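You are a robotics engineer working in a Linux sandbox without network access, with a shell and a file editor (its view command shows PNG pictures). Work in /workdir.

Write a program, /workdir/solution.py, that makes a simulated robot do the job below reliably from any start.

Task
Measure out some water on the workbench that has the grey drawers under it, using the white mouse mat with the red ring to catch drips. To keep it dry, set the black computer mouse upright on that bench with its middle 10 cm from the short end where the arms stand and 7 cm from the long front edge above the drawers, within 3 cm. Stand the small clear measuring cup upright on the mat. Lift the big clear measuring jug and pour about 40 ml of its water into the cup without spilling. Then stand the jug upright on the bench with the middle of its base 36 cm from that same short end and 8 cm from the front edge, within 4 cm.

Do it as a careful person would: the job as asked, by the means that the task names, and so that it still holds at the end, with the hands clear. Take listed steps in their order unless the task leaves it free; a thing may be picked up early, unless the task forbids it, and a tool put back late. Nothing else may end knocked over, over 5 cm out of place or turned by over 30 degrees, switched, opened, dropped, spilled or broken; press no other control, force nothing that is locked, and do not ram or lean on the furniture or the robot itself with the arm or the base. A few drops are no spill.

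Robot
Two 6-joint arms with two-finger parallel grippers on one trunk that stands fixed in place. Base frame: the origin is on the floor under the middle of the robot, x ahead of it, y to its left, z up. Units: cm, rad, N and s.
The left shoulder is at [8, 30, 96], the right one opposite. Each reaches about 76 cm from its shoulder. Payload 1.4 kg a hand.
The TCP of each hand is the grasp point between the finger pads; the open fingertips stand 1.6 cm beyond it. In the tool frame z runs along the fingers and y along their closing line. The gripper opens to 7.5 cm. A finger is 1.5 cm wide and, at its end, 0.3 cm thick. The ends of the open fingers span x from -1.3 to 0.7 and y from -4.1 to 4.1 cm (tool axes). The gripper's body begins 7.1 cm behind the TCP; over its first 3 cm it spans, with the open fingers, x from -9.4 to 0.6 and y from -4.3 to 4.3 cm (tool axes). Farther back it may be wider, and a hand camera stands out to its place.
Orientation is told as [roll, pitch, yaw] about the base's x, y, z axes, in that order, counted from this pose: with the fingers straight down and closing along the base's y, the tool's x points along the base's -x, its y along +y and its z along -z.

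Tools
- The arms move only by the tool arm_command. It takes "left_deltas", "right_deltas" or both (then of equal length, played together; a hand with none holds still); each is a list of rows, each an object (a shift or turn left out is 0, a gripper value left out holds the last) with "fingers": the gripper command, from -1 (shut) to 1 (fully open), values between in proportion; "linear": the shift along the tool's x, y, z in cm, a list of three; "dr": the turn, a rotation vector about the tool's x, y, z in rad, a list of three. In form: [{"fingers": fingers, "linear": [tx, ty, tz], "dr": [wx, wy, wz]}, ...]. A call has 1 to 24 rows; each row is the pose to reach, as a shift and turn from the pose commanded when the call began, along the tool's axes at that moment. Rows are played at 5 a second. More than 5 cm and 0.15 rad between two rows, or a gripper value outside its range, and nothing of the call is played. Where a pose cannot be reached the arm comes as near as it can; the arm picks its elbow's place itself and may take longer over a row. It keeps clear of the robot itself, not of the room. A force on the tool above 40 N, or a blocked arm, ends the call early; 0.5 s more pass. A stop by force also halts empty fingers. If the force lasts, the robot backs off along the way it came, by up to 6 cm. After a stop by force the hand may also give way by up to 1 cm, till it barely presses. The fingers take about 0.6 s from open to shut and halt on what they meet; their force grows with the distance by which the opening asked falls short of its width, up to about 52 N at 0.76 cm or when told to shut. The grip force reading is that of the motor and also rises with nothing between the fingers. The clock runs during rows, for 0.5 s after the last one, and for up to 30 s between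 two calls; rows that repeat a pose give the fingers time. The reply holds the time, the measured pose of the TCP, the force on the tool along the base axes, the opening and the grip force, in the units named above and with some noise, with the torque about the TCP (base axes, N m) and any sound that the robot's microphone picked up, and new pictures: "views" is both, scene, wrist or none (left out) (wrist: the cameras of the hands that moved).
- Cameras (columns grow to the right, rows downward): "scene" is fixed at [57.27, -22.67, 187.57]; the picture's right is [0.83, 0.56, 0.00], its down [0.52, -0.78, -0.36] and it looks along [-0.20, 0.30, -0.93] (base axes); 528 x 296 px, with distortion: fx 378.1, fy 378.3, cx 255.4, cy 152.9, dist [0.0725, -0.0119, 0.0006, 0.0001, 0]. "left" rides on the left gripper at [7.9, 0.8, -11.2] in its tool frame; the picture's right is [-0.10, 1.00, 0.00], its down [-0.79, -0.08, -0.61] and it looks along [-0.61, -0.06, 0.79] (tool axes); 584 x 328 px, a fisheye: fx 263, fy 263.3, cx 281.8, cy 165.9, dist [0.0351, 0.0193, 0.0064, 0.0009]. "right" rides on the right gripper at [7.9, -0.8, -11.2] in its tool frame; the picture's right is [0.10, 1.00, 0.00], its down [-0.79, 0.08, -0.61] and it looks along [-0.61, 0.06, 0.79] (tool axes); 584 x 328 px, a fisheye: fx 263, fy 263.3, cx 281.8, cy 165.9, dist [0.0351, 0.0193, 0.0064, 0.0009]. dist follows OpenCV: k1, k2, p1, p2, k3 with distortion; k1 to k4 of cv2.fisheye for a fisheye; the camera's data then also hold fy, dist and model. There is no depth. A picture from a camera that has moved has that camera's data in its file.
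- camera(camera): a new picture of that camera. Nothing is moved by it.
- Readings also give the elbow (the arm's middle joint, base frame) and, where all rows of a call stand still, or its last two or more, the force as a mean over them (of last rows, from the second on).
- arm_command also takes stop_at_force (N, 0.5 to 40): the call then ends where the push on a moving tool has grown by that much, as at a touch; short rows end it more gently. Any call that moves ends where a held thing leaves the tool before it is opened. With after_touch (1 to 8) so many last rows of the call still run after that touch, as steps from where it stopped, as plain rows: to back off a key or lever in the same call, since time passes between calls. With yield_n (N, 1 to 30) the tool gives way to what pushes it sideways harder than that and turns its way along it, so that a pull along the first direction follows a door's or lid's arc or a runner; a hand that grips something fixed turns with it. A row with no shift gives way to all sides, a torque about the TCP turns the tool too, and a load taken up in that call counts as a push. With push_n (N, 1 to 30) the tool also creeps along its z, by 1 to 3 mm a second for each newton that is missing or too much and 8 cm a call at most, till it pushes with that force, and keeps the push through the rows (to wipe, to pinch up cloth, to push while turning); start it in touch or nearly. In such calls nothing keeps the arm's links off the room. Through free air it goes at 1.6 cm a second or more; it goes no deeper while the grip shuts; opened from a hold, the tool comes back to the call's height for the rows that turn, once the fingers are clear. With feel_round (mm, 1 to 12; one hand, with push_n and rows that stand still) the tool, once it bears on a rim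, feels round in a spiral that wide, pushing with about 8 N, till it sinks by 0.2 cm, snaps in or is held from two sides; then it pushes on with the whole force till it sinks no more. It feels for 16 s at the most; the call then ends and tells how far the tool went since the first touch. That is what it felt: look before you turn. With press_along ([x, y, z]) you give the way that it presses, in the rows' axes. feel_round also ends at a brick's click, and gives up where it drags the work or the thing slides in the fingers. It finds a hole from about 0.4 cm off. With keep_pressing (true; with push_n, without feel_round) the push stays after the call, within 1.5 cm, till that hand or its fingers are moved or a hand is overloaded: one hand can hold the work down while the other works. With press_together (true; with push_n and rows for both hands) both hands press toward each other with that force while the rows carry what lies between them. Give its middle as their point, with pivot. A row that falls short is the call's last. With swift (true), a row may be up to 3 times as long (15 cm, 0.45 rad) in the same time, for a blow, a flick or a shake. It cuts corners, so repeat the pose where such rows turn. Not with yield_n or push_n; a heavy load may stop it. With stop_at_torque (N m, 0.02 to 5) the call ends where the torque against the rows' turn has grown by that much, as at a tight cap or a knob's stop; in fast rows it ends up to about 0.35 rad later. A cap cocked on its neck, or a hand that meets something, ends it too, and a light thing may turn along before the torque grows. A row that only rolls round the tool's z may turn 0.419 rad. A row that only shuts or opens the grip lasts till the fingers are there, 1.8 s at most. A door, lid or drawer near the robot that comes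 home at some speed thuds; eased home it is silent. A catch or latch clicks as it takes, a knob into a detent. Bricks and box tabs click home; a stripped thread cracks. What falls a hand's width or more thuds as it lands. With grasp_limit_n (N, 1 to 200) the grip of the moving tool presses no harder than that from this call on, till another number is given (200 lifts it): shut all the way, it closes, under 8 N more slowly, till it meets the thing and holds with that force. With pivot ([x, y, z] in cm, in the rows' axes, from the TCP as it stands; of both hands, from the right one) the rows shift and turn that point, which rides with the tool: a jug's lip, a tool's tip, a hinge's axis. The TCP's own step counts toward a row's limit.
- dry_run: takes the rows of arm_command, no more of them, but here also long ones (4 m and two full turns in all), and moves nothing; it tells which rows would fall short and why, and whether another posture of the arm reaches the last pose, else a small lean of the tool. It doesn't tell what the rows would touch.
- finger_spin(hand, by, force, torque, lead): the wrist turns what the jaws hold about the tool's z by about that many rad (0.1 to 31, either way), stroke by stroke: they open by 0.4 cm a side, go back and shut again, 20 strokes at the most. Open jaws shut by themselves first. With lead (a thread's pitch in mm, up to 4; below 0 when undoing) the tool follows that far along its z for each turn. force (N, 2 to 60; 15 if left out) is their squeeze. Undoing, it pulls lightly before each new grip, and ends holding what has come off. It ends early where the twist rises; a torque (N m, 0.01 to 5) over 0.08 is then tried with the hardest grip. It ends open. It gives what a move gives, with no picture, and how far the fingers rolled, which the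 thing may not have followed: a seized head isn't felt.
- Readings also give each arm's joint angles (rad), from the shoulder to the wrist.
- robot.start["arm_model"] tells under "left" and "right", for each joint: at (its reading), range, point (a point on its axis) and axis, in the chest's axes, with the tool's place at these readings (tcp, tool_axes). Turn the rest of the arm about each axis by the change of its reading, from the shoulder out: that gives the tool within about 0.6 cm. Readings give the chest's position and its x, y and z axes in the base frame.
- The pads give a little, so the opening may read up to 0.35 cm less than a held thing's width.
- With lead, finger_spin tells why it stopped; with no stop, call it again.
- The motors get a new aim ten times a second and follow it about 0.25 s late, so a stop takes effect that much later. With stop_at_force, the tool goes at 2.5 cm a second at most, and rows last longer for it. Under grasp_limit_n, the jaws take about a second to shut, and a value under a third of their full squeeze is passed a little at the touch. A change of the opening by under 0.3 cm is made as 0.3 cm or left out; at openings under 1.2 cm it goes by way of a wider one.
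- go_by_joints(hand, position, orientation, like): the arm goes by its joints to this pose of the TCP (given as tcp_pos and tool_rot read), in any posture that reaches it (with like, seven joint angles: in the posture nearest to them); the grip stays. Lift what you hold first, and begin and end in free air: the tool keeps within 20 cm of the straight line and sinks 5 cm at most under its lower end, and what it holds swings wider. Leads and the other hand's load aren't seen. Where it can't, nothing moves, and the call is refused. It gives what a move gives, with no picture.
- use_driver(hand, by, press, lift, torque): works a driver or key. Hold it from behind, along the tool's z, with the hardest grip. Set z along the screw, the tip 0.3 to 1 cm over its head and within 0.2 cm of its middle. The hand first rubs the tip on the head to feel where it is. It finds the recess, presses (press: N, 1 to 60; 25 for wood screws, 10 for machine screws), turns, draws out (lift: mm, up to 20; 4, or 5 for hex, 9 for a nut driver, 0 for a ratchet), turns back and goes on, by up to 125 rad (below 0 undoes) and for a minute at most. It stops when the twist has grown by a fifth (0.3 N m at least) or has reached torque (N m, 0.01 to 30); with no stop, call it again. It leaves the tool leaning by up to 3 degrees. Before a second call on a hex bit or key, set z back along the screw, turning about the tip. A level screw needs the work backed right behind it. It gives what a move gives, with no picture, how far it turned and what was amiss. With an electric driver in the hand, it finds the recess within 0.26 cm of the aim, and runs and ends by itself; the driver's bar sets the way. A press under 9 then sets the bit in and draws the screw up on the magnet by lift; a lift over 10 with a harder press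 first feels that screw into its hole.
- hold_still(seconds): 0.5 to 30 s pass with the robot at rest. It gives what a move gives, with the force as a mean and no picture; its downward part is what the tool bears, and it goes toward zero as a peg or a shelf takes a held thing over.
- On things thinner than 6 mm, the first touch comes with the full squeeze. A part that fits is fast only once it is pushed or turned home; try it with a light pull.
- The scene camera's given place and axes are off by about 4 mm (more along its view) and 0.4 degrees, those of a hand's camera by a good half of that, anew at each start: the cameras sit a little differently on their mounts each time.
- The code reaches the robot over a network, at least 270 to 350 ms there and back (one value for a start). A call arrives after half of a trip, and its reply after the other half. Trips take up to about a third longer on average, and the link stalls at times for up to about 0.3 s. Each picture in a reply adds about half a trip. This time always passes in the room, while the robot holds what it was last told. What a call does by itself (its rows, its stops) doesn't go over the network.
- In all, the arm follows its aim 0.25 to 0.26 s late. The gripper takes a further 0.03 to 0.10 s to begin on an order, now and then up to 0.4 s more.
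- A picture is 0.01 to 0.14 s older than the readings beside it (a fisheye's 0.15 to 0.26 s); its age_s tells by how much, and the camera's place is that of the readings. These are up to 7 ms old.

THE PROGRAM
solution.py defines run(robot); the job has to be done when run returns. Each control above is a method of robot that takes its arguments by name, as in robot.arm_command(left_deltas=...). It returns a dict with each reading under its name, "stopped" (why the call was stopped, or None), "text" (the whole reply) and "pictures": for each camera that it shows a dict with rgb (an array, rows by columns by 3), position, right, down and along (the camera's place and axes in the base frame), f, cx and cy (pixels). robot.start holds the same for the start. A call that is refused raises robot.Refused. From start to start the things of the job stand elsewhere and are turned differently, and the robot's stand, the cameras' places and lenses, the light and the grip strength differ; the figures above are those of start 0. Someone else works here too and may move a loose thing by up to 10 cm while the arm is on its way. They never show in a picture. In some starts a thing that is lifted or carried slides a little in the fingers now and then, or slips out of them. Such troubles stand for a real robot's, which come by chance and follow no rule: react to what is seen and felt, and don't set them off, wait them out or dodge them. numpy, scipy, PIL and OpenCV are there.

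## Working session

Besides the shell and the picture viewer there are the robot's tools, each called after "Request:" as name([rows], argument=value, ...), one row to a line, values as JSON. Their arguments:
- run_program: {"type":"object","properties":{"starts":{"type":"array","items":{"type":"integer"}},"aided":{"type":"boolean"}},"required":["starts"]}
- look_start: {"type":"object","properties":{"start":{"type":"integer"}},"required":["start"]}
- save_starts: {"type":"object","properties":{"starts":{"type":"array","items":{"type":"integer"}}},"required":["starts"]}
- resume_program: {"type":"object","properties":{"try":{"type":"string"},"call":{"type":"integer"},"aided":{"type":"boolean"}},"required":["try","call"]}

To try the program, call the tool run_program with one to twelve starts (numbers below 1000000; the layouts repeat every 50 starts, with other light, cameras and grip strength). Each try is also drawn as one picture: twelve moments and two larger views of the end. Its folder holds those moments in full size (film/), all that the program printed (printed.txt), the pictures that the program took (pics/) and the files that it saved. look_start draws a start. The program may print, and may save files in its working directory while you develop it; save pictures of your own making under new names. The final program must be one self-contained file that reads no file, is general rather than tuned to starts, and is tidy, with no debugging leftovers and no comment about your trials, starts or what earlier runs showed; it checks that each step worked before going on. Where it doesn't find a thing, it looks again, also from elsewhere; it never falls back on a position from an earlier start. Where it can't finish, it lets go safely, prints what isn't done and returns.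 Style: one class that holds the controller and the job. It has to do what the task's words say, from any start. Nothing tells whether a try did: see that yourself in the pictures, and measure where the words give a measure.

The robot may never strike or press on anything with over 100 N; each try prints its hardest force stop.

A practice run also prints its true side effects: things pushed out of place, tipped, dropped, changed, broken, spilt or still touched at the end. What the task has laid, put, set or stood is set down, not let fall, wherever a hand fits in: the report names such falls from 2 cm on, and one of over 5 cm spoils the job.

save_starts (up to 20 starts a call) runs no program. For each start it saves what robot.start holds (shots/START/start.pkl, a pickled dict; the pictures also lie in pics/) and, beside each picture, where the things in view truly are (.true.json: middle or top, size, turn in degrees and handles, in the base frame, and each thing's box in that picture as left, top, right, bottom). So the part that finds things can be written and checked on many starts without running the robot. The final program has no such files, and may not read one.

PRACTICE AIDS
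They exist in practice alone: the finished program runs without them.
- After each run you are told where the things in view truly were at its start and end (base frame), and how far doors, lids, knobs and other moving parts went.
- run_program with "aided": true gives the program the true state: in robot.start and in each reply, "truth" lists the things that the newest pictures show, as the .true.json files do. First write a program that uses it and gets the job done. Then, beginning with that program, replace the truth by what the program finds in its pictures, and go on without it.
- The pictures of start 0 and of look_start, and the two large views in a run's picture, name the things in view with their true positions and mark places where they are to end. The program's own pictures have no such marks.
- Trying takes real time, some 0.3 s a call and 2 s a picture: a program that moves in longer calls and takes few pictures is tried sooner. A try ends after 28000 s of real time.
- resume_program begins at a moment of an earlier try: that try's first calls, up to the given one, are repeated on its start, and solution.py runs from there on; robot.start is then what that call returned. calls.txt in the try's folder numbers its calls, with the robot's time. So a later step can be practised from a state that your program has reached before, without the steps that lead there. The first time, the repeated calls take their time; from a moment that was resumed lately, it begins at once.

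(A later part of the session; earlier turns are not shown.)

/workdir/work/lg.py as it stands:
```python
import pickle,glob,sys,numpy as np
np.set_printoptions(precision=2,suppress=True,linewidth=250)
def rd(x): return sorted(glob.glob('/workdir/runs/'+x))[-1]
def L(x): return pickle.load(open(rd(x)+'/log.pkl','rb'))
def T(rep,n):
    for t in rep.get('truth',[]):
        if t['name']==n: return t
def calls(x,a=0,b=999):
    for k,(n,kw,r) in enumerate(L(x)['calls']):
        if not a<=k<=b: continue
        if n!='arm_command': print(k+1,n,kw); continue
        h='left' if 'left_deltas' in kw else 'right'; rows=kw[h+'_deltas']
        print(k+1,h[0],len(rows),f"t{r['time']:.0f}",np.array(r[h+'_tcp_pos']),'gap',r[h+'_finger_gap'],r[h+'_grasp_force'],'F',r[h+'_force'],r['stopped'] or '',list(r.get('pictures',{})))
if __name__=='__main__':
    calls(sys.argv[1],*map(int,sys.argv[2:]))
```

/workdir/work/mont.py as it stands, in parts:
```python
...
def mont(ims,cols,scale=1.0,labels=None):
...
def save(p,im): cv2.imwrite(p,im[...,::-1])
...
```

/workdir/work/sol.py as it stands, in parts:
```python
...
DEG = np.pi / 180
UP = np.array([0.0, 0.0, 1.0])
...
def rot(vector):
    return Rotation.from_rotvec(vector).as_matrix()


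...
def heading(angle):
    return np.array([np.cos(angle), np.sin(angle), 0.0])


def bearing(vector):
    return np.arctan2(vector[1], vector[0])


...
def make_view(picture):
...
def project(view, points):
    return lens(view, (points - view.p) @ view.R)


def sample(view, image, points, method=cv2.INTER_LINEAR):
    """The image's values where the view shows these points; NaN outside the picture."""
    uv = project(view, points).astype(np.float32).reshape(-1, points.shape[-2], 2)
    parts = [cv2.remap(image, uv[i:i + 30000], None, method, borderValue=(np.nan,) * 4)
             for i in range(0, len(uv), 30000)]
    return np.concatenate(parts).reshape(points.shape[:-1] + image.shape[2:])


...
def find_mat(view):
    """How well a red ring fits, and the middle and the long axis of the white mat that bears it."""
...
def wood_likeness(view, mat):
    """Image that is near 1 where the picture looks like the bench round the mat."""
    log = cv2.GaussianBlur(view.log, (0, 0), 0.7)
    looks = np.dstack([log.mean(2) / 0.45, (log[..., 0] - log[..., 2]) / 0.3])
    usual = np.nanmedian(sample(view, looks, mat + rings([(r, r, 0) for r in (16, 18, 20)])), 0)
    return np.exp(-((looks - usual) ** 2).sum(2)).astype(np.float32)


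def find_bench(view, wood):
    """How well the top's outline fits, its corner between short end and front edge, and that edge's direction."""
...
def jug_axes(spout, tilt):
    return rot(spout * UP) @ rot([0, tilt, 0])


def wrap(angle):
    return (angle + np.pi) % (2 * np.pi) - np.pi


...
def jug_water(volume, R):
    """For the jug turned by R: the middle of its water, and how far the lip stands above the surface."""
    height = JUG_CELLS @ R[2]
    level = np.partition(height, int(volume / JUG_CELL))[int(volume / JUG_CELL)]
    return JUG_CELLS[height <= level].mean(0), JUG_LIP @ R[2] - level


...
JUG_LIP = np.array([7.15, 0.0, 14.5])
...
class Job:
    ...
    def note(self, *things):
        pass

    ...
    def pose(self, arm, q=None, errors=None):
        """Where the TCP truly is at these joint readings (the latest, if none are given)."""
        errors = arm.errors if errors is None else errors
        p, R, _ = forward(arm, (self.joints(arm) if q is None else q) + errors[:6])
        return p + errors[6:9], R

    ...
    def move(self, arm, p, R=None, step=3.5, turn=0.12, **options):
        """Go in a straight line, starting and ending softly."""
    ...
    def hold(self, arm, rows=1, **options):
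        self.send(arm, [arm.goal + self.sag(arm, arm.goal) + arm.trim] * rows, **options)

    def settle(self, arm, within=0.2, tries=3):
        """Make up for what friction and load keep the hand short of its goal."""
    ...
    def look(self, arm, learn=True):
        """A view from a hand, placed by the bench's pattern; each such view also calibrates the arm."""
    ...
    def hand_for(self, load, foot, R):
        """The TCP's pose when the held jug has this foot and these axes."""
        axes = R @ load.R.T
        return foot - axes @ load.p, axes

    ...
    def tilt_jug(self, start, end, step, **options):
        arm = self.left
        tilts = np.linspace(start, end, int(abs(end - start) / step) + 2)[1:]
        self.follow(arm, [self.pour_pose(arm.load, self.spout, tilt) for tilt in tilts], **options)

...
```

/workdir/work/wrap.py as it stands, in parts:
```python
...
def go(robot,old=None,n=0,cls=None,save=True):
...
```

Request:
run_program(starts=[0,12], aided=true)

```text
start 0: the program ran to its end; ended at 214 s after 125 calls; force stops 0; side effects: none; picture: runs/012_start0/film.png
truly, at the start (base frame, cm): computer mouse middle [49.6, 4.9, 94.2], turned -117.0 degrees; workbench right end top [36.1, 4.9, 92.0], turned -135.0 degrees; measuring cup middle [37.8, -12.1, 94.5], turned -133.0 degrees; mouse pad middle [54.2, 1.8, 92.1], turned -115.0 degrees; measuring jug middle [56.2, 25.1, 99.2], turned -135.0 degrees; workbench middle [113.1, 50.6, 46.0], turned -135.0 degrees; workshop sign middle [63.8, -15.3, 104.4], turned -132.0 degrees
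truly, at the end (base frame, cm): computer mouse middle [33.6, 1.4, 93.9], turned -117.0 degrees; workbench right end top [36.1, 4.9, 92.0], turned -135.0 degrees; measuring cup middle [54.1, 1.3, 94.8], turned -129.0 degrees; mouse pad middle [54.2, 1.8, 92.1], turned -115.0 degrees; measuring jug middle [51.9, 17.9, 99.5], turned -131.0 degrees; workbench middle [113.1, 50.6, 46.0], turned -135.0 degrees; workshop sign middle [63.8, -15.3, 104.4], turned -132.0 degrees; frame polish can middle [71.9, -13.2, 101.4], turned -75.0 degrees
truly, parts that move: top chest drawer slides from 0 (shut) to 380 (open) mm: 0 at the start, 0 to 0 on the way, 0 at the end; second chest drawer slides from 0 (shut) to 380 (open) mm: 0 at the start, 0 to 0 on the way, 0 at the end; gear shifter turns from 0 (shut) to 60 (open) degrees: 0 at the start, 0 to 0 on the way, 0 at the end; rear brake lever turns from 0 (shut) to 13 (open) degrees: -0 at the start, -0 to -0 on the way, -0 at the end

start 12: the program ran to its end; ended at 116 s after 59 calls; force stops 1, the hardest at 41 N; side effects: none; picture: runs/012_start12/film.png
truly, at the start (base frame, cm): computer mouse middle [49.6, 4.9, 94.2], turned -117.0 degrees; workbench right end top [36.1, 4.9, 92.0], turned -135.0 degrees; measuring cup middle [45.5, -16.3, 94.5], turned 5.0 degrees; mouse pad middle [54.2, 1.8, 92.1], turned -115.0 degrees; measuring jug middle [61.6, 31.0, 99.2], turned 43.0 degrees; workbench middle [113.1, 50.6, 46.0], turned -135.0 degrees; degreaser can middle [60.1, -26.5, 101.4], turned -75.0 degrees; top chest drawer middle [75.7, 22.4, 73.7], slid to 0.0 (shut 0.0, open 38.0); workshop sign middle [63.8, -15.3, 104.4], turned -132.0 degrees; second chest drawer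 middle [75.7, 22.4, 67.6], slid to 0.0 (shut 0.0, open 38.0)
truly, at the end (base frame, cm): computer mouse middle [33.6, 1.8, 93.9], turned -117.0 degrees; workbench right end top [36.1, 4.9, 92.0], turned -135.0 degrees; measuring cup middle [55.2, 0.7, 94.8], turned 30.0 degrees; mouse pad middle [54.2, 1.8, 92.1], turned -115.0 degrees; measuring jug middle [61.6, 31.0, 99.2], turned 43.0 degrees; workbench middle [113.1, 50.6, 46.0], turned -135.0 degrees; workshop sign middle [63.8, -15.3, 104.4], turned -132.0 degrees; frame polish can middle [71.9, -13.2, 101.4], turned -75.0 degrees; degreaser can middle [60.1, -26.5, 101.4], turned -75.0 degrees; brake bleed syringe middle [90.0, -13.5, 100.8], turned -135.0 degrees; tied diagnostic lead hank middle [83.0, -19.5, 118.7], turned -84.0 degrees; flat screwdriver middle [92.9, -8.6, 113.4], turned -45.0 degrees
truly, parts that move: top chest drawer slides from 0 (shut) to 380 (open) mm: 0 at the start, 0 to 0 on the way, 0 at the end; second chest drawer slides from 0 (shut) to 380 (open) mm: 0 at the start, 0 to 0 on the way, 0 at the end; gear shifter turns from 0 (shut) to 60 (open) degrees: 0 at the start, 0 to 0 on the way, 0 at the end; rear brake lever turns from 0 (shut) to 13 (open) degrees: -0 at the start, -0 to -0 on the way, -0 at the end
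~^^^^^^^^^^^^^^^^^^^^^^^^^^^^^^^^^^^^^^^^^^^^^^^^^^^^^^^^^^^^^^^^^^^^^^^^
  File "/workdir/work/sol.py", line 485, in send
    raise Trouble(f"the {arm.name} arm was stopped: {self.reply['stopped']}")
sol.Trouble: the left arm was stopped: stopped in row 2 (left hand): the force on the tool passed its limit at 41 N (the readings are from after the stop); the commanded pose is now the measured one
```

```bash
cd /workdir/work; cat ../runs/012_start0/notes.txt; echo; head -40 ../runs/012_start12/notes.txt; python lg.py 012_start12 50
```

```text
2 t5 mouse 0.34 [48.91  4.8  92.3 ] -27.00
4 t9 look left 262 [-0.61  0.57  0.45] [ 2.46  0.21 -1.89] 
4 t9 mouse 0.34 [48.76  5.   92.3 ] -21.00
6 t12 look left 375 [-0.03  0.08 -0.21] [ 0.13  0.23 -0.24] 
6 t12 mouse near 0.48 [-0.2  0.1  0. ]
15 t27 taken 5.49 [ 0.16 -0.09  2.33]
21 t37 put 5.49 [ 0.18 -0.19  2.45] 2.33
25 t44 mouse 0.39 [32.91  1.3  92.  ] -27.00
27 t49 look right 91 [-1.36 -0.63  0.24] [ 1.7  -1.51 -0.98] 
27 t49 cup 0.65 [ 37.33 -12.51  92.  ]
27 t49 cup way 29.19 29.19 38.00 0.00
29 t53 look right 88 [-0.35  0.03 -0.12] [-0.33  0.09  0.2 ] 
29 t53 cup near 0.58 [0.2 0.3 0. ]
37 t66 taken 5.85 [0.1  0.12 3.05]
43 t77 put 5.84 [0.32 0.09 3.44] 3.05
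47 t84 look right 174 [-0.01  0.15 -0.21] [-0.28  0.02  0.18] 
47 t84 watch 0.78 [53.8  1.6 92.3] 0.00 [53.7  1.5 92.3]
48 t84 jug scene 0.58 [56.57 26.01 92.  ]
50 t88 look left 200 [-0.18  0.02 -0.01] [-0.04 -0.03  0.17] 
52 t92 look left 87 [-0.15 -0.25 -0.08] [-0.5  -0.37 -0.22] 
54 t96 look left 81 [-0.02  0.14 -0.08] [-0.5  -0.26 -0.2 ] 
54 t96 jug 0.99 [56.67 26.01 92.  ] 5.10 383.62 0.37 -136.00   
54 t96 plan 66.00 0.67 10.00 [0.18]
57 t103 look left 77 [0.07 0.3  0.04] [ 0.25 -0.36  0.1 ] 
58 t103 jug near 0.61 [57.17 25.81 92.  ] 0.00 0.59 [56.57 26.11 92.  ] 0.00 [56.67 26.01 92.  ]
65 t115 look left None [0. 0. 0.] [0. 0. 0.] 
65 t115 jug taken 0.97 [0.22 0.05 0.16]  
69 t124 brim 54.25
74 t135 look right None [0. 0. 0.] [0. 0. 0.] 
74 t135 tilted 25.00 [ 35.88  -2.24 113.49]  
77 t140 look right None [0. 0. 0.] [0. 0. 0.] 
77 t140 tilted 40.25 [ 36.8  -1.9 111.8]  
80 t145 look right None [0. 0. 0.] [0. 0. 0.] 
80 t145 tilted 48.25 [ 37.65  -1.71 111.53]  
83 t148 step 52.65 [ 38.26  -1.67 111.87]  
85 t150 step 53.05 [ 38.29  -1.69 111.79]  
87 t151 step 53.45 [ 38.48  -1.74 112.04]  
89 t152 step 53.85 [ 38.42  -1.7  111.88]  
91 t154 step 54.25 [ 38.55  -1.7  111.8 ]  
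93 t155 step 54.65 [ 38.61  -1.6  111.92]  
95 t157 step 55.05 [ 38.73  -1.59 112.11]  
97 t158 step 55.45 [ 38.83  -1.61 112.29]  
99 t160 step 55.85 [ 38.87  -1.53 112.24]  
101 t161 step 56.25 [ 38.97  -1.54 112.34]  
103 t163 step 56.65 [ 39.01  -1.59 112.48]  
105 t164 step 57.05 [ 39.05  -1.56 112.6 ]  
107 t169 look right None [0. 0. 0.] [0. 0. 0.] 
107 t169 back 57.05 [ 38.17  -1.84 111.56]  
113 t187 jug put [ 45.63  12.14 100.54] 
117 t195 look right None [0. 0. 0.] [0. 0. 0.] 
117 t195 after 
117 t195 jug scene 0.58 [56.57 26.01 92.  ]
119 t198 look left 158 [-0.02  0.06  0.03] [ 0.08 -0.09  0.04] 
121 t202 look left 77 [-0.1   0.2   0.04] [-0.57 -0.14 -0.37] 
123 t206 look left 84 [ 0.04  0.28 -0.13] [-0.54 -0.11 -0.19] 
123 t206 jug 0.20 [56.77 25.61 92.  ] 9.80 813.14 0.12 -143.00   
123 t206 after [56.77 25.61 92.  ] 0.65 813.14

2 t5 mouse 0.36 [49.16  5.23 92.3 ] -24.00
4 t9 look left 304 [0.09 0.8  0.09] [1.99 3.   1.29] 
4 t9 mouse 0.37 [49.01  5.43 92.3 ] -21.00
6 t13 look left 400 [0.05 0.04 0.03] [-0.05  0.1  -0.17] 
6 t13 mouse near 0.46 [-0.1  0.2  0. ]
11 t24 taken 5.38 [0.11 0.16 2.52]
16 t34 put 5.38 [ 0.08 -0.1   2.67] 2.52
20 t41 mouse 0.47 [33.36  2.03 92.  ] -27.00
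22 t46 look right 127 [-0.99  0.33 -0.47] [ 4.26 -2.61  1.12] 
22 t46 cup 0.68 [ 44.83 -16.12  92.  ]
22 t46 cup way 19.68 19.68 38.00 0.00
24 t50 look right 170 [ 0.07 -0.08  0.02] [0.01 0.12 0.16] 
24 t50 cup near 0.44 [0.5 0.2 0. ]
29 t60 taken 5.91 [0.23 0.04 3.37]
36 t74 put 5.91 [0.1  0.17 3.76] 3.37
40 t81 look right 158 [ 0.09 -0.12 -0.29] [-0.26  0.1   0.23] 
40 t81 watch 0.79 [53.9   1.65 92.3 ] 0.00 [54.    2.15 92.3 ]
41 t81 jug scene 0.50 [72.46 -7.6  92.  ]
43 t87 look left None [0. 0. 0.] [0. 0. 0.] 
45 t91 look left 131 [-0.09 -0.18  0.02] [-0.05 -0.01 -0.6 ] 
47 t95 look left 179 [-0.03 -0.01  0.15] [ 0.07  0.05 -0.22] 
47 t95 jug 0.25 [69.76 -8.3  92.  ] 4.90 366.86 0.05 -163.50   
47 t95 plan 66.00 -18.58 10.00 [0.19]
47 t95 plan 70.00 -4.67 10.00 [0.22]
47 t95 plan 74.00 0.16 10.00 [0.26]
52 t106 look left 22 [0. 0. 0.] [0. 0. 0.] 
53 t106 jug near 0.32 [68.36 -9.1  92.  ] 0.00 0.56 [69.36 -8.3  92.  ] 0.00 [69.76 -8.3  92.  ]
Traceback (most recent call last):
  File "/workdir/work/wrap.py", line 38, in go
    try: j=J(P); j.run()
                 ~~~~~^^
  File "/workdir/work/sol.py", line 875, in run
    self.take_jug()
    ~~~~~~~~~~~~~^^
  File "/workdir/work/sol.py", line 800, in take_jug
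    self.settle(arm, 0.2, 2)
    ~~~~~~~~~~~^^^^^^^^^^^^^
  File "/workdir/work/sol.py", line 518, in settle
    self.hold(arm, 2)
    ~~~~~~~~~^^^^^^^^
51 l 2 t105 [47.11  0.71 97.12] gap 3.39 0.2 F [-3.7, 3.9, 6.5]  []
52 l 2 t106 [47.12  0.71 97.11] gap 3.39 0.0 F [-4.4, 4.4, 7.4]  ['left']
53 camera {'camera': 'scene'}
54 l 6 t109 [48.79 -1.89 97.17] gap 3.39 0.1 F [-6.2, 11.4, 12.1]  []
55 l 2 t111 [48.66 -2.1  96.93] gap 3.39 0.0 F [-4.1, 10.7, 18.2]  []
56 l 2 t112 [48.39 -2.33 96.71] gap 3.39 0.2 F [-4.0, 13.8, 24.0]  []
57 l 3 t113 [48.83 -3.24 96.63] gap 3.39 0.0 F [-4.6, 16.6, 26.0]  []
58 l 2 t115 [48.61 -3.57 95.96] gap 3.39 0.0 F [-2.7, 17.8, 29.6]  []
59 l 2 t116 [48.53 -3.23 96.47] gap 3.39 0.1 F [-0.5, 1.9, 5.2] stopped in row 2 (left hand): the force on the tool passed its limit at 41 N (the readings are from after the stop); the commanded pose is now the measured one []
```

View /workdir/runs/012_start0/film.png

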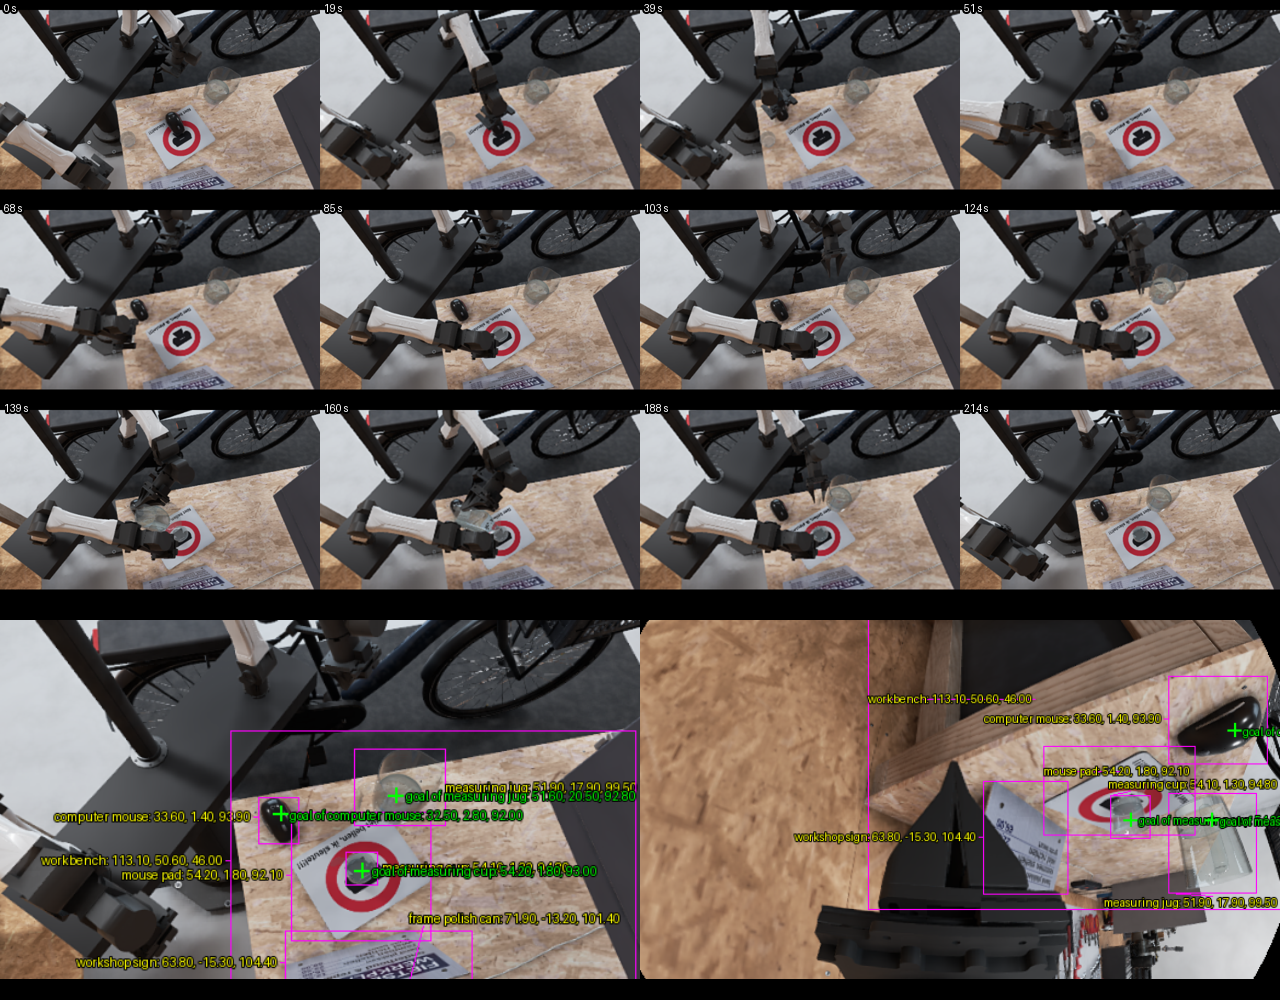

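```bash
cd /workdir/work; cat > tp.py <<'E'
import sys
from lg import *; from mont import *; import sol,wrap
from sol import *
run=sys.argv[1]
g=L(run)
ims=[];lab=[]
for k,(n,kw,r) in enumerate(g['calls']):
    if 'right' in r.get('pictures',{}) and k+1>=int(sys.argv[2]):
        im=r['pictures']['right']['rgb'][::-1,::-1]
        ims.append(im[:,20:340]);lab.append(k+1)
print(lab)
save('a.png',mont(ims[:20],5,0.95,lab))
v=make_view(g['start']['pictures']['scene']); f,m,a=find_mat(v); print(m,find_bench(v,wood_likeness(v,m)))
E
python tp.py 012_start0 47
```

```text
[47, 74, 77, 80, 83, 85, 87, 89, 91, 93, 95, 97, 99, 101, 103, 105, 107, 117]
[53.7  1.5 92.3] (np.float32(0.74677455), array([21.17, -1.16, 92.  ]), np.float64(0.7853981633974483))
```

View /workdir/work/a.png

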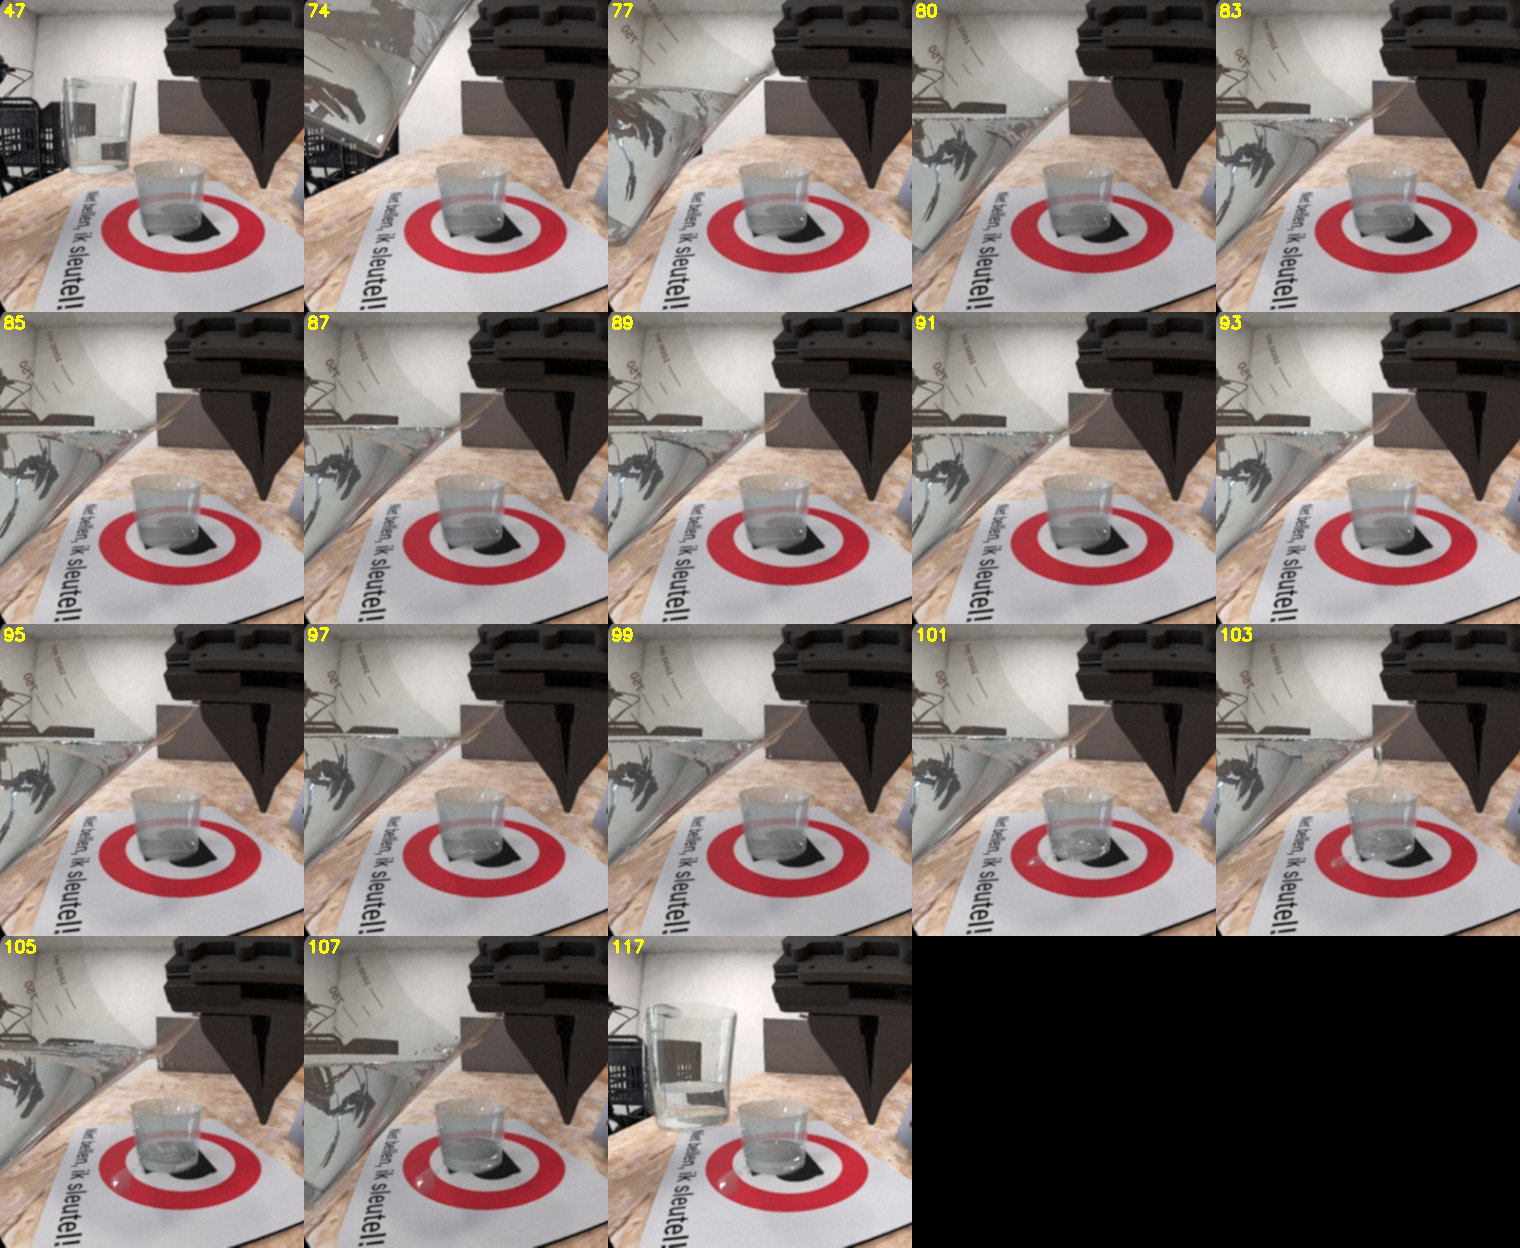

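```bash
cd /workdir/work; cat > tp2.py <<'E'
import sys
from lg import *; from mont import *; import sol,wrap
from sol import *
g=L(sys.argv[1]); x0,x1,y0,y1=map(int,sys.argv[2].split(',')); sc=float(sys.argv[3]); cols=int(sys.argv[4])
ims=[];lab=[]
for k in map(int,sys.argv[5:]):
    r=g['calls'][k-1][2]
    im=r['pictures']['right']['rgb'][::-1,::-1]
    ims.append(im[y0:y1,x0:x1]);lab.append(k)
save('a.png',mont(ims,cols,sc,lab))
E
python tp2.py 012_start0 110,270,70,280 2.8 3 97 99 101 103 105 107
```

```text
(no output)
```

View /workdir/work/a.png

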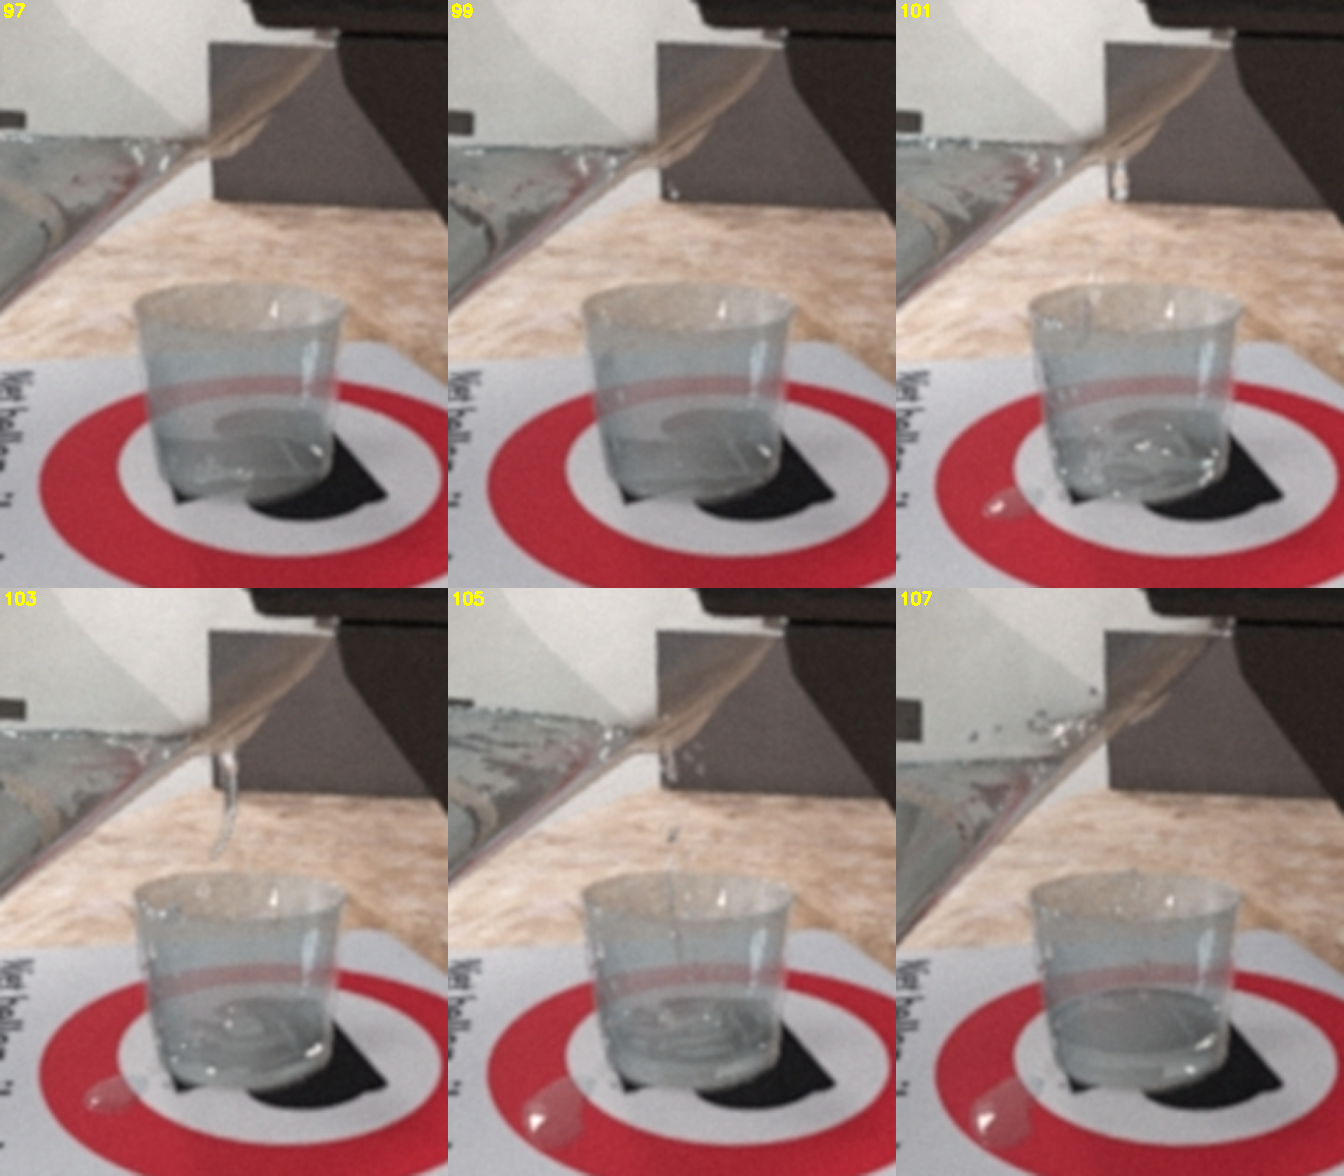

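```bash
cd /workdir/work; cp sol.py sol012.py; cat > exp.py <<'E'
import numpy as np, sol012 as sol
from sol012 import *
class J(sol.Job):
    ahead=-0.6; low=9.7; clear=3.0
    def pour_pose(self, load, spout, tilt):
        R = jug_axes(spout, tilt)
        drop = (JUG_LIP - [5, 0, 0]) @ R[2]
        clear = np.interp(tilt, [25 * DEG, 45 * DEG], [7.5, self.clear])
        lip = self.cup + self.ahead * heading(spout) + max(drop + clear, self.low) * UP
        return self.hand_for(load, lip - R @ JUG_LIP, R)
    def pour(self):
        arm, load = self.left, self.left.load
        tilts = np.arange(20, 85, 0.25) * DEG
        brim = next(t for t in tilts if jug_water(load.volume, jug_axes(0, t))[1] < 0)
        self.move(arm, *self.pour_pose(load, self.spout, 0), step=1.5, turn=0.05)
        self.settle(arm, 0.6)
        tilt = 0
        for end in (25 * DEG, brim - 14 * DEG, brim - 6 * DEG):
            self.tilt_jug(tilt, end, 2 * DEG)
            self.settle(arm, 0.3)
            tilt = end
            self.hold(arm, 2, views="both")
            self.note("tilted", tilt / DEG, self.pose(arm), self.look(self.right, False))
        self.ahead,self.low,self.clear=PAR
        self.move(arm,*self.pour_pose(load,self.spout,tilt),step=0.4)
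        rest = tilt
        self.tilt_jug(tilt, brim - 0.2 * DEG, 0.5 * DEG)
        self.settle(arm, 0.25)
        tilt = brim - 0.2 * DEG
        def rec(tag):
            p,R=self.pose(arm); Rj=R@load.R; lip=p+R@load.p+Rj@JUG_LIP
            self.note(tag, tilt / DEG, np.arccos(Rj[2,2])/DEG,(lip-self.cup)@rot(self.spout*UP), make_view(self.robot.camera(camera="right")["pictures"]["right"]))
        rec('ref')
        for _ in range(N):
            self.tilt_jug(tilt, tilt + 0.4 * DEG, 0.5 * DEG)
            tilt += 0.4 * DEG
            rec('step')
        self.tilt_jug(tilt, tilt-5*DEG, 2.6 * DEG)
        rec('back'); self.hold(arm,5); rec('back'); self.hold(arm,10); rec('back')
        raise StopIteration
PAR=(0.8,7.8,1.3); N=10
E
cat > ../solution.py <<'E'
import sys
sys.path.insert(0,'/workdir/work')
import wrap,exp
def run(robot): wrap.go(robot,'012_start0',80,exp.J)
E
sed -n 78,82p ../runs/012_start0/calls.txt | cut -c1-150
```

```text
78 142.2 s arm_command
79 143.4 s arm_command
80 144.9 s arm_command
81 147.1 s arm_command
82 148.1 s arm_command
```

Request:
resume_program(try="012_start0", call=80, aided=true)

```text
start 0: the program ran to its end; ended at 183 s after 29 calls; force stops 0; side effects: jug tipped; jug is still touched; picture: runs/013_start0/film.png
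truly, at the start (base frame, cm): computer mouse middle [49.6, 4.9, 94.2], turned -117.0 degrees; workbench right end top [36.1, 4.9, 92.0], turned -135.0 degrees; measuring cup middle [37.8, -12.1, 94.5], turned -133.0 degrees; mouse pad middle [54.2, 1.8, 92.1], turned -115.0 degrees; measuring jug middle [56.2, 25.1, 99.2], turned -135.0 degrees; workbench middle [113.1, 50.6, 46.0], turned -135.0 degrees; workshop sign middle [63.8, -15.3, 104.4], turned -132.0 degrees
truly, at the end (base frame, cm): computer mouse middle [33.6, 1.4, 93.9], turned -117.0 degrees; workbench right end top [36.1, 4.9, 92.0], turned -135.0 degrees; measuring cup middle [54.1, 1.4, 94.8], turned -129.0 degrees; mouse pad middle [54.2, 1.8, 92.1], turned -115.0 degrees; measuring jug middle [44.6, -0.5, 102.4], turned -162.0 degrees; workbench middle [113.1, 50.6, 46.0], turned -135.0 degrees; workshop sign middle [63.8, -15.3, 104.4], turned -132.0 degrees; frame polish can middle [71.9, -13.2, 101.4], turned -75.0 degrees; degreaser can middle [60.1, -26.5, 101.4], turned -75.0 degrees; brake bleed syringe middle [90.0, -13.5, 100.8], turned -135.0 degrees; tied diagnostic lead hank middle [83.0, -19.5, 118.7], turned -84.0 degrees; flat screwdriver middle [92.9, -8.6, 113.4], turned -45.0 degrees
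truly, parts that move: top chest drawer slides from 0 (shut) to 380 (open) mm: 0 at the start, 0 to 0 on the way, 0 at the end; second chest drawer slides from 0 (shut) to 380 (open) mm: 0 at the start, 0 to 0 on the way, 0 at the end
```

```bash
cd /workdir/work; tail -15 ../runs/013_start0/notes.txt; python tp2.py 013_start0 110,270,100,280 1.9 5 $(python - <<'E'
from lg import *
print(*[k+1 for k,(n,kw,r) in enumerate(L('013_start0')['calls']) if k>=80 and 'right' in r.get('pictures',{})])
E
)
```

```text
80 t145 tilted 48.25 [ 37.65  -1.71 111.53]  
83 t160 ref 54.05 54.17 [ 0.67 -0.05  8.2 ] 
85 t162 step 54.45 54.56 [0.64 0.05 8.11] 
87 t163 step 54.85 54.56 [0.62 0.01 8.19] 
89 t165 step 55.25 55.25 [0.51 0.04 8.07] 
91 t166 step 55.65 55.86 [ 0.45 -0.05  8.06] 
93 t168 step 56.05 56.27 [0.53 0.02 7.79] 
95 t169 step 56.45 56.31 [0.6  0.02 7.99] 
97 t171 step 56.85 56.63 [ 0.64 -0.    8.09] 
99 t172 step 57.25 56.93 [0.56 0.   8.08] 
101 t174 step 57.65 57.98 [ 0.44 -0.06  7.97] 
103 t175 step 58.05 58.41 [ 0.37 -0.1   7.98] 
105 t177 back 58.05 54.43 [ 0.72 -0.13  7.91] 
107 t179 back 58.05 54.48 [ 0.71 -0.12  7.89] 
109 t182 back 58.05 54.43 [ 0.72 -0.13  7.91] 
```

View /workdir/work/a.png

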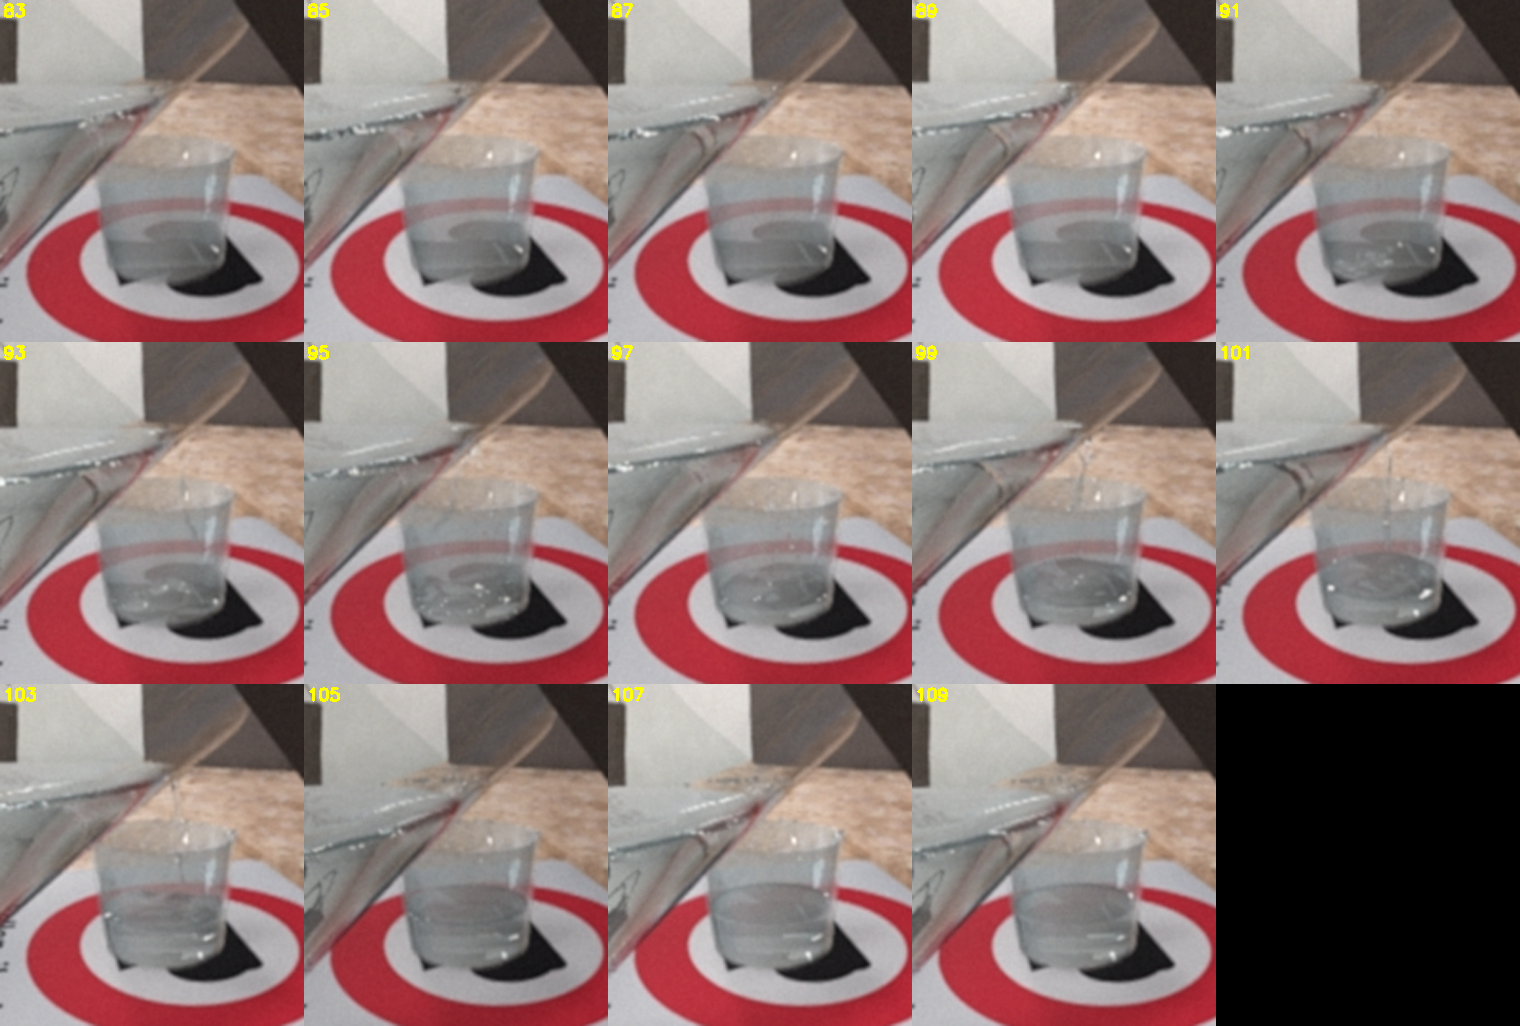

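```bash
cd /workdir/work
cat > tg.py <<'E'
import sys
from lg import *; from mont import *; import sol,wrap
from sol import *
g=L('013_start0')
w=[n for n in g['notes'] if n[1]=='look' and n[2]=='right' and n[0]==47][0][-1]
cup=[n for n in g['notes'] if n[1]=='watch'][0][2][1]
def V(g,k):
    v=make_view(g['calls'][k-1][2]['pictures']['right']); v.p,v.R=w.p,w.R; return v
ref=V(g,83)
az=bearing(cup-w.p)
# upright plane through the cup's axis
X,Z=np.meshgrid(np.arange(-4.5,4.5,0.04),np.arange(6.5,-2,-0.04))
pts=cup+X[...,None]*heading(az-90*DEG)+Z[...,None]*UP
ims=[];lab=[]
for k in (85,91,95,99,101,103,105,109):
    v=V(g,k); a=sample(v,v.log,pts,cv2.INTER_CUBIC); b=sample(ref,ref.log,pts,cv2.INTER_CUBIC)
    ims.append(np.vstack([np.clip(np.exp(a)-12,0,255),np.clip(128+(a-b)*500,0,255)]).astype(np.uint8)); lab.append(k)
save('a.png',mont(ims,4,1.4,lab))
E
python tg.py
```

```text
(no output)
```

View /workdir/work/a.png

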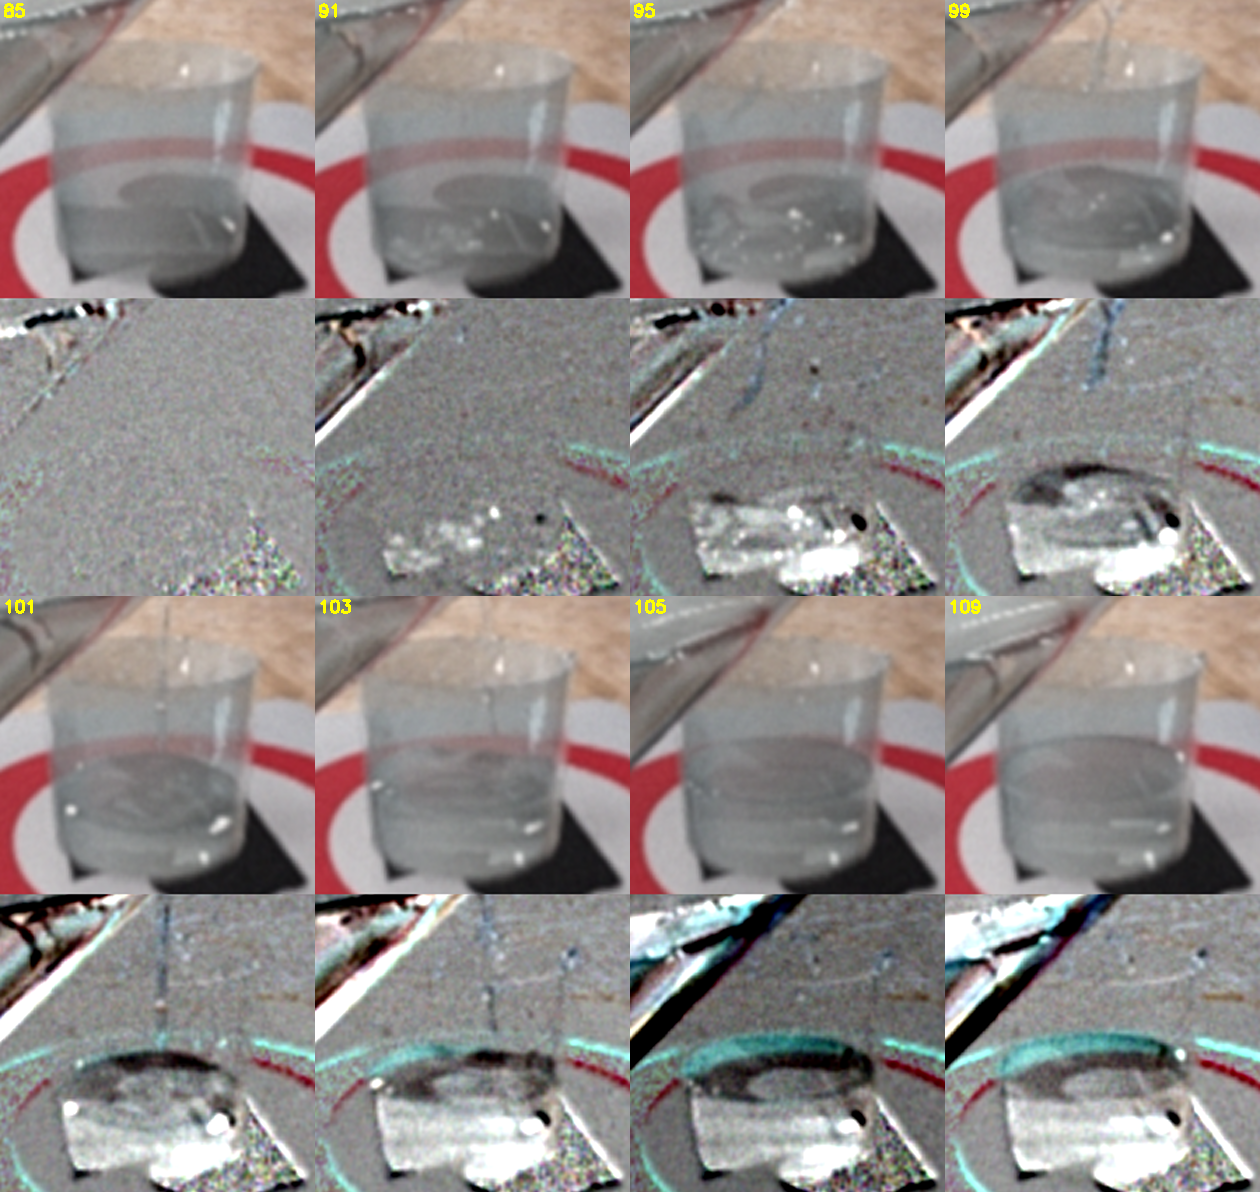

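```bash
cd /workdir/work; cat > tg2.py <<'E'
import sys
from lg import *; from mont import *; import sol,wrap
from sol import *
np.set_printoptions(precision=3,suppress=True)
g=L('013_start0')
w=[n for n in g['notes'] if n[1]=='look' and n[2]=='right' and n[0]==47][0][-1]
cup=[n for n in g['notes'] if n[1]=='watch'][0][2][1]
raw=lambda k: make_view(g['calls'][k-1][2]['pictures']['right'])
r0=raw(47)
def V(k):
    v=raw(k); T=w.R@r0.R.T; v.p,v.R=w.p+T@(v.p-r0.p),T@v.R; return v
ref=V(83)
c=project(ref,cup+1*UP); print(c, g['calls'][82][2]['pictures']['right']['position'],g['calls'][82][2]['pictures']['right']['along'])
x,y=c.astype(int)
for k in (74,77,80,85,91,95,99,101,103,105,109):
    v=V(k)
    a=ref.log[y-70:y-22,x-100:x+100,1].copy(); b=v.log[y-70:y-22,x-100:x+100,1].copy()
    W=np.eye(2,3,dtype=np.float32)
    cc,W=cv2.findTransformECC(a,b,W,cv2.MOTION_TRANSLATION,(3,30,1e-5),None,3)
    print(k,project(v,cup+1*UP)-c,W[:,2],round(cc,4),g['calls'][k-1][2]['right_joint angles'], (b-a).mean().round(3))
E
python tg2.py
```

```text
[386.311 103.682] [ 42.74 -15.36 101.96] [ 0.841  0.511 -0.175]
74 [-1.225  0.377] [-1.586  0.363] 0.9219 [0.419, 0.503, 0.0, 1.288, 0.614, 1.539, -0.066] 0.13
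77 [-0.309  0.756] [-0.179  0.566] 0.9907 [0.419, 0.501, 0.0, 1.288, 0.614, 1.541, -0.066] 0.091
80 [-0.178  0.64 ] [-0.132  0.598] 0.8941 [0.419, 0.501, 0.0, 1.288, 0.614, 1.541, -0.066] -0.002Traceback (most recent call last):
  File "/workdir/work/tg2.py", line 20, in <module>
    print(k,project(v,cup+1*UP)-c,W[:,2],round(cc,4),g['calls'][k-1][2]['right_joint angles'], (b-a).mean().round(3))
                                                     ~~~~~~~~~~~~~~~~~~^^^^^^^^^^^^^^^^^^^^^^
KeyError: 'right_joint angles'
```

```bash
cd /workdir/work; sed -i "s/g\['calls'\]\[k-1\]\[2\]\['right_joint angles'\], //" tg2.py; python tg2.py; python - <<'E'
from lg import *
r=L('013_start0')['calls'][84][2]; print({k:(v if k not in('pictures','truth') else '...') for k,v in r.items()}); print({k:v for k,v in r['pictures']['right'].items() if k!='rgb'})
E
```

```text
[386.311 103.682] [ 42.74 -15.36 101.96] [ 0.841  0.511 -0.175]
74 [-1.225  0.377] [-1.586  0.363] 0.9219 0.13
77 [-0.309  0.756] [-0.179  0.566] 0.9907 0.091
80 [-0.178  0.64 ] [-0.132  0.598] 0.8941 -0.002
85 [-0.018 -0.021] [-0.004 -0.063] 0.9989 0.05
91 [ 0.052 -0.067] [-0.007 -0.178] 0.973 -0.006
95 [ 0.042 -0.209] [ 0.006 -0.234] 0.9406 -0.008
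99 [ 0.024 -0.249] [ 0.007 -0.362] 0.9127 0.026
101 [ 0.021 -0.388] [ 0.005 -0.391] 0.8828 0.023
103 [-0.303 -0.53 ] [ 0.005 -0.415] 0.8663 0.031
105 [-0.327 -0.55 ] [ 0.056 -0.537] 0.998 -0.053
109 [-0.336 -0.742] [ 0.038 -0.702] 0.9976 0.031
{'stopped': None, 'text': 'taken', 'taken': '', 'truth': '...', 'pictures': '...'}
{'position': array([ 42.74, -15.36, 101.96]), 'right': array([-0.53,  0.84, -0.09]), 'down': array([0.1 , 0.17, 0.98]), 'along': array([ 0.84,  0.51, -0.17]), 'f': 263.0, 'cx': 281.8, 'cy': 165.9, 'fy': 263.3, 'dist': array([0.04, 0.02, 0.01, 0.  ]), 'model': 'fisheye', 'age_s': 0.221}
```

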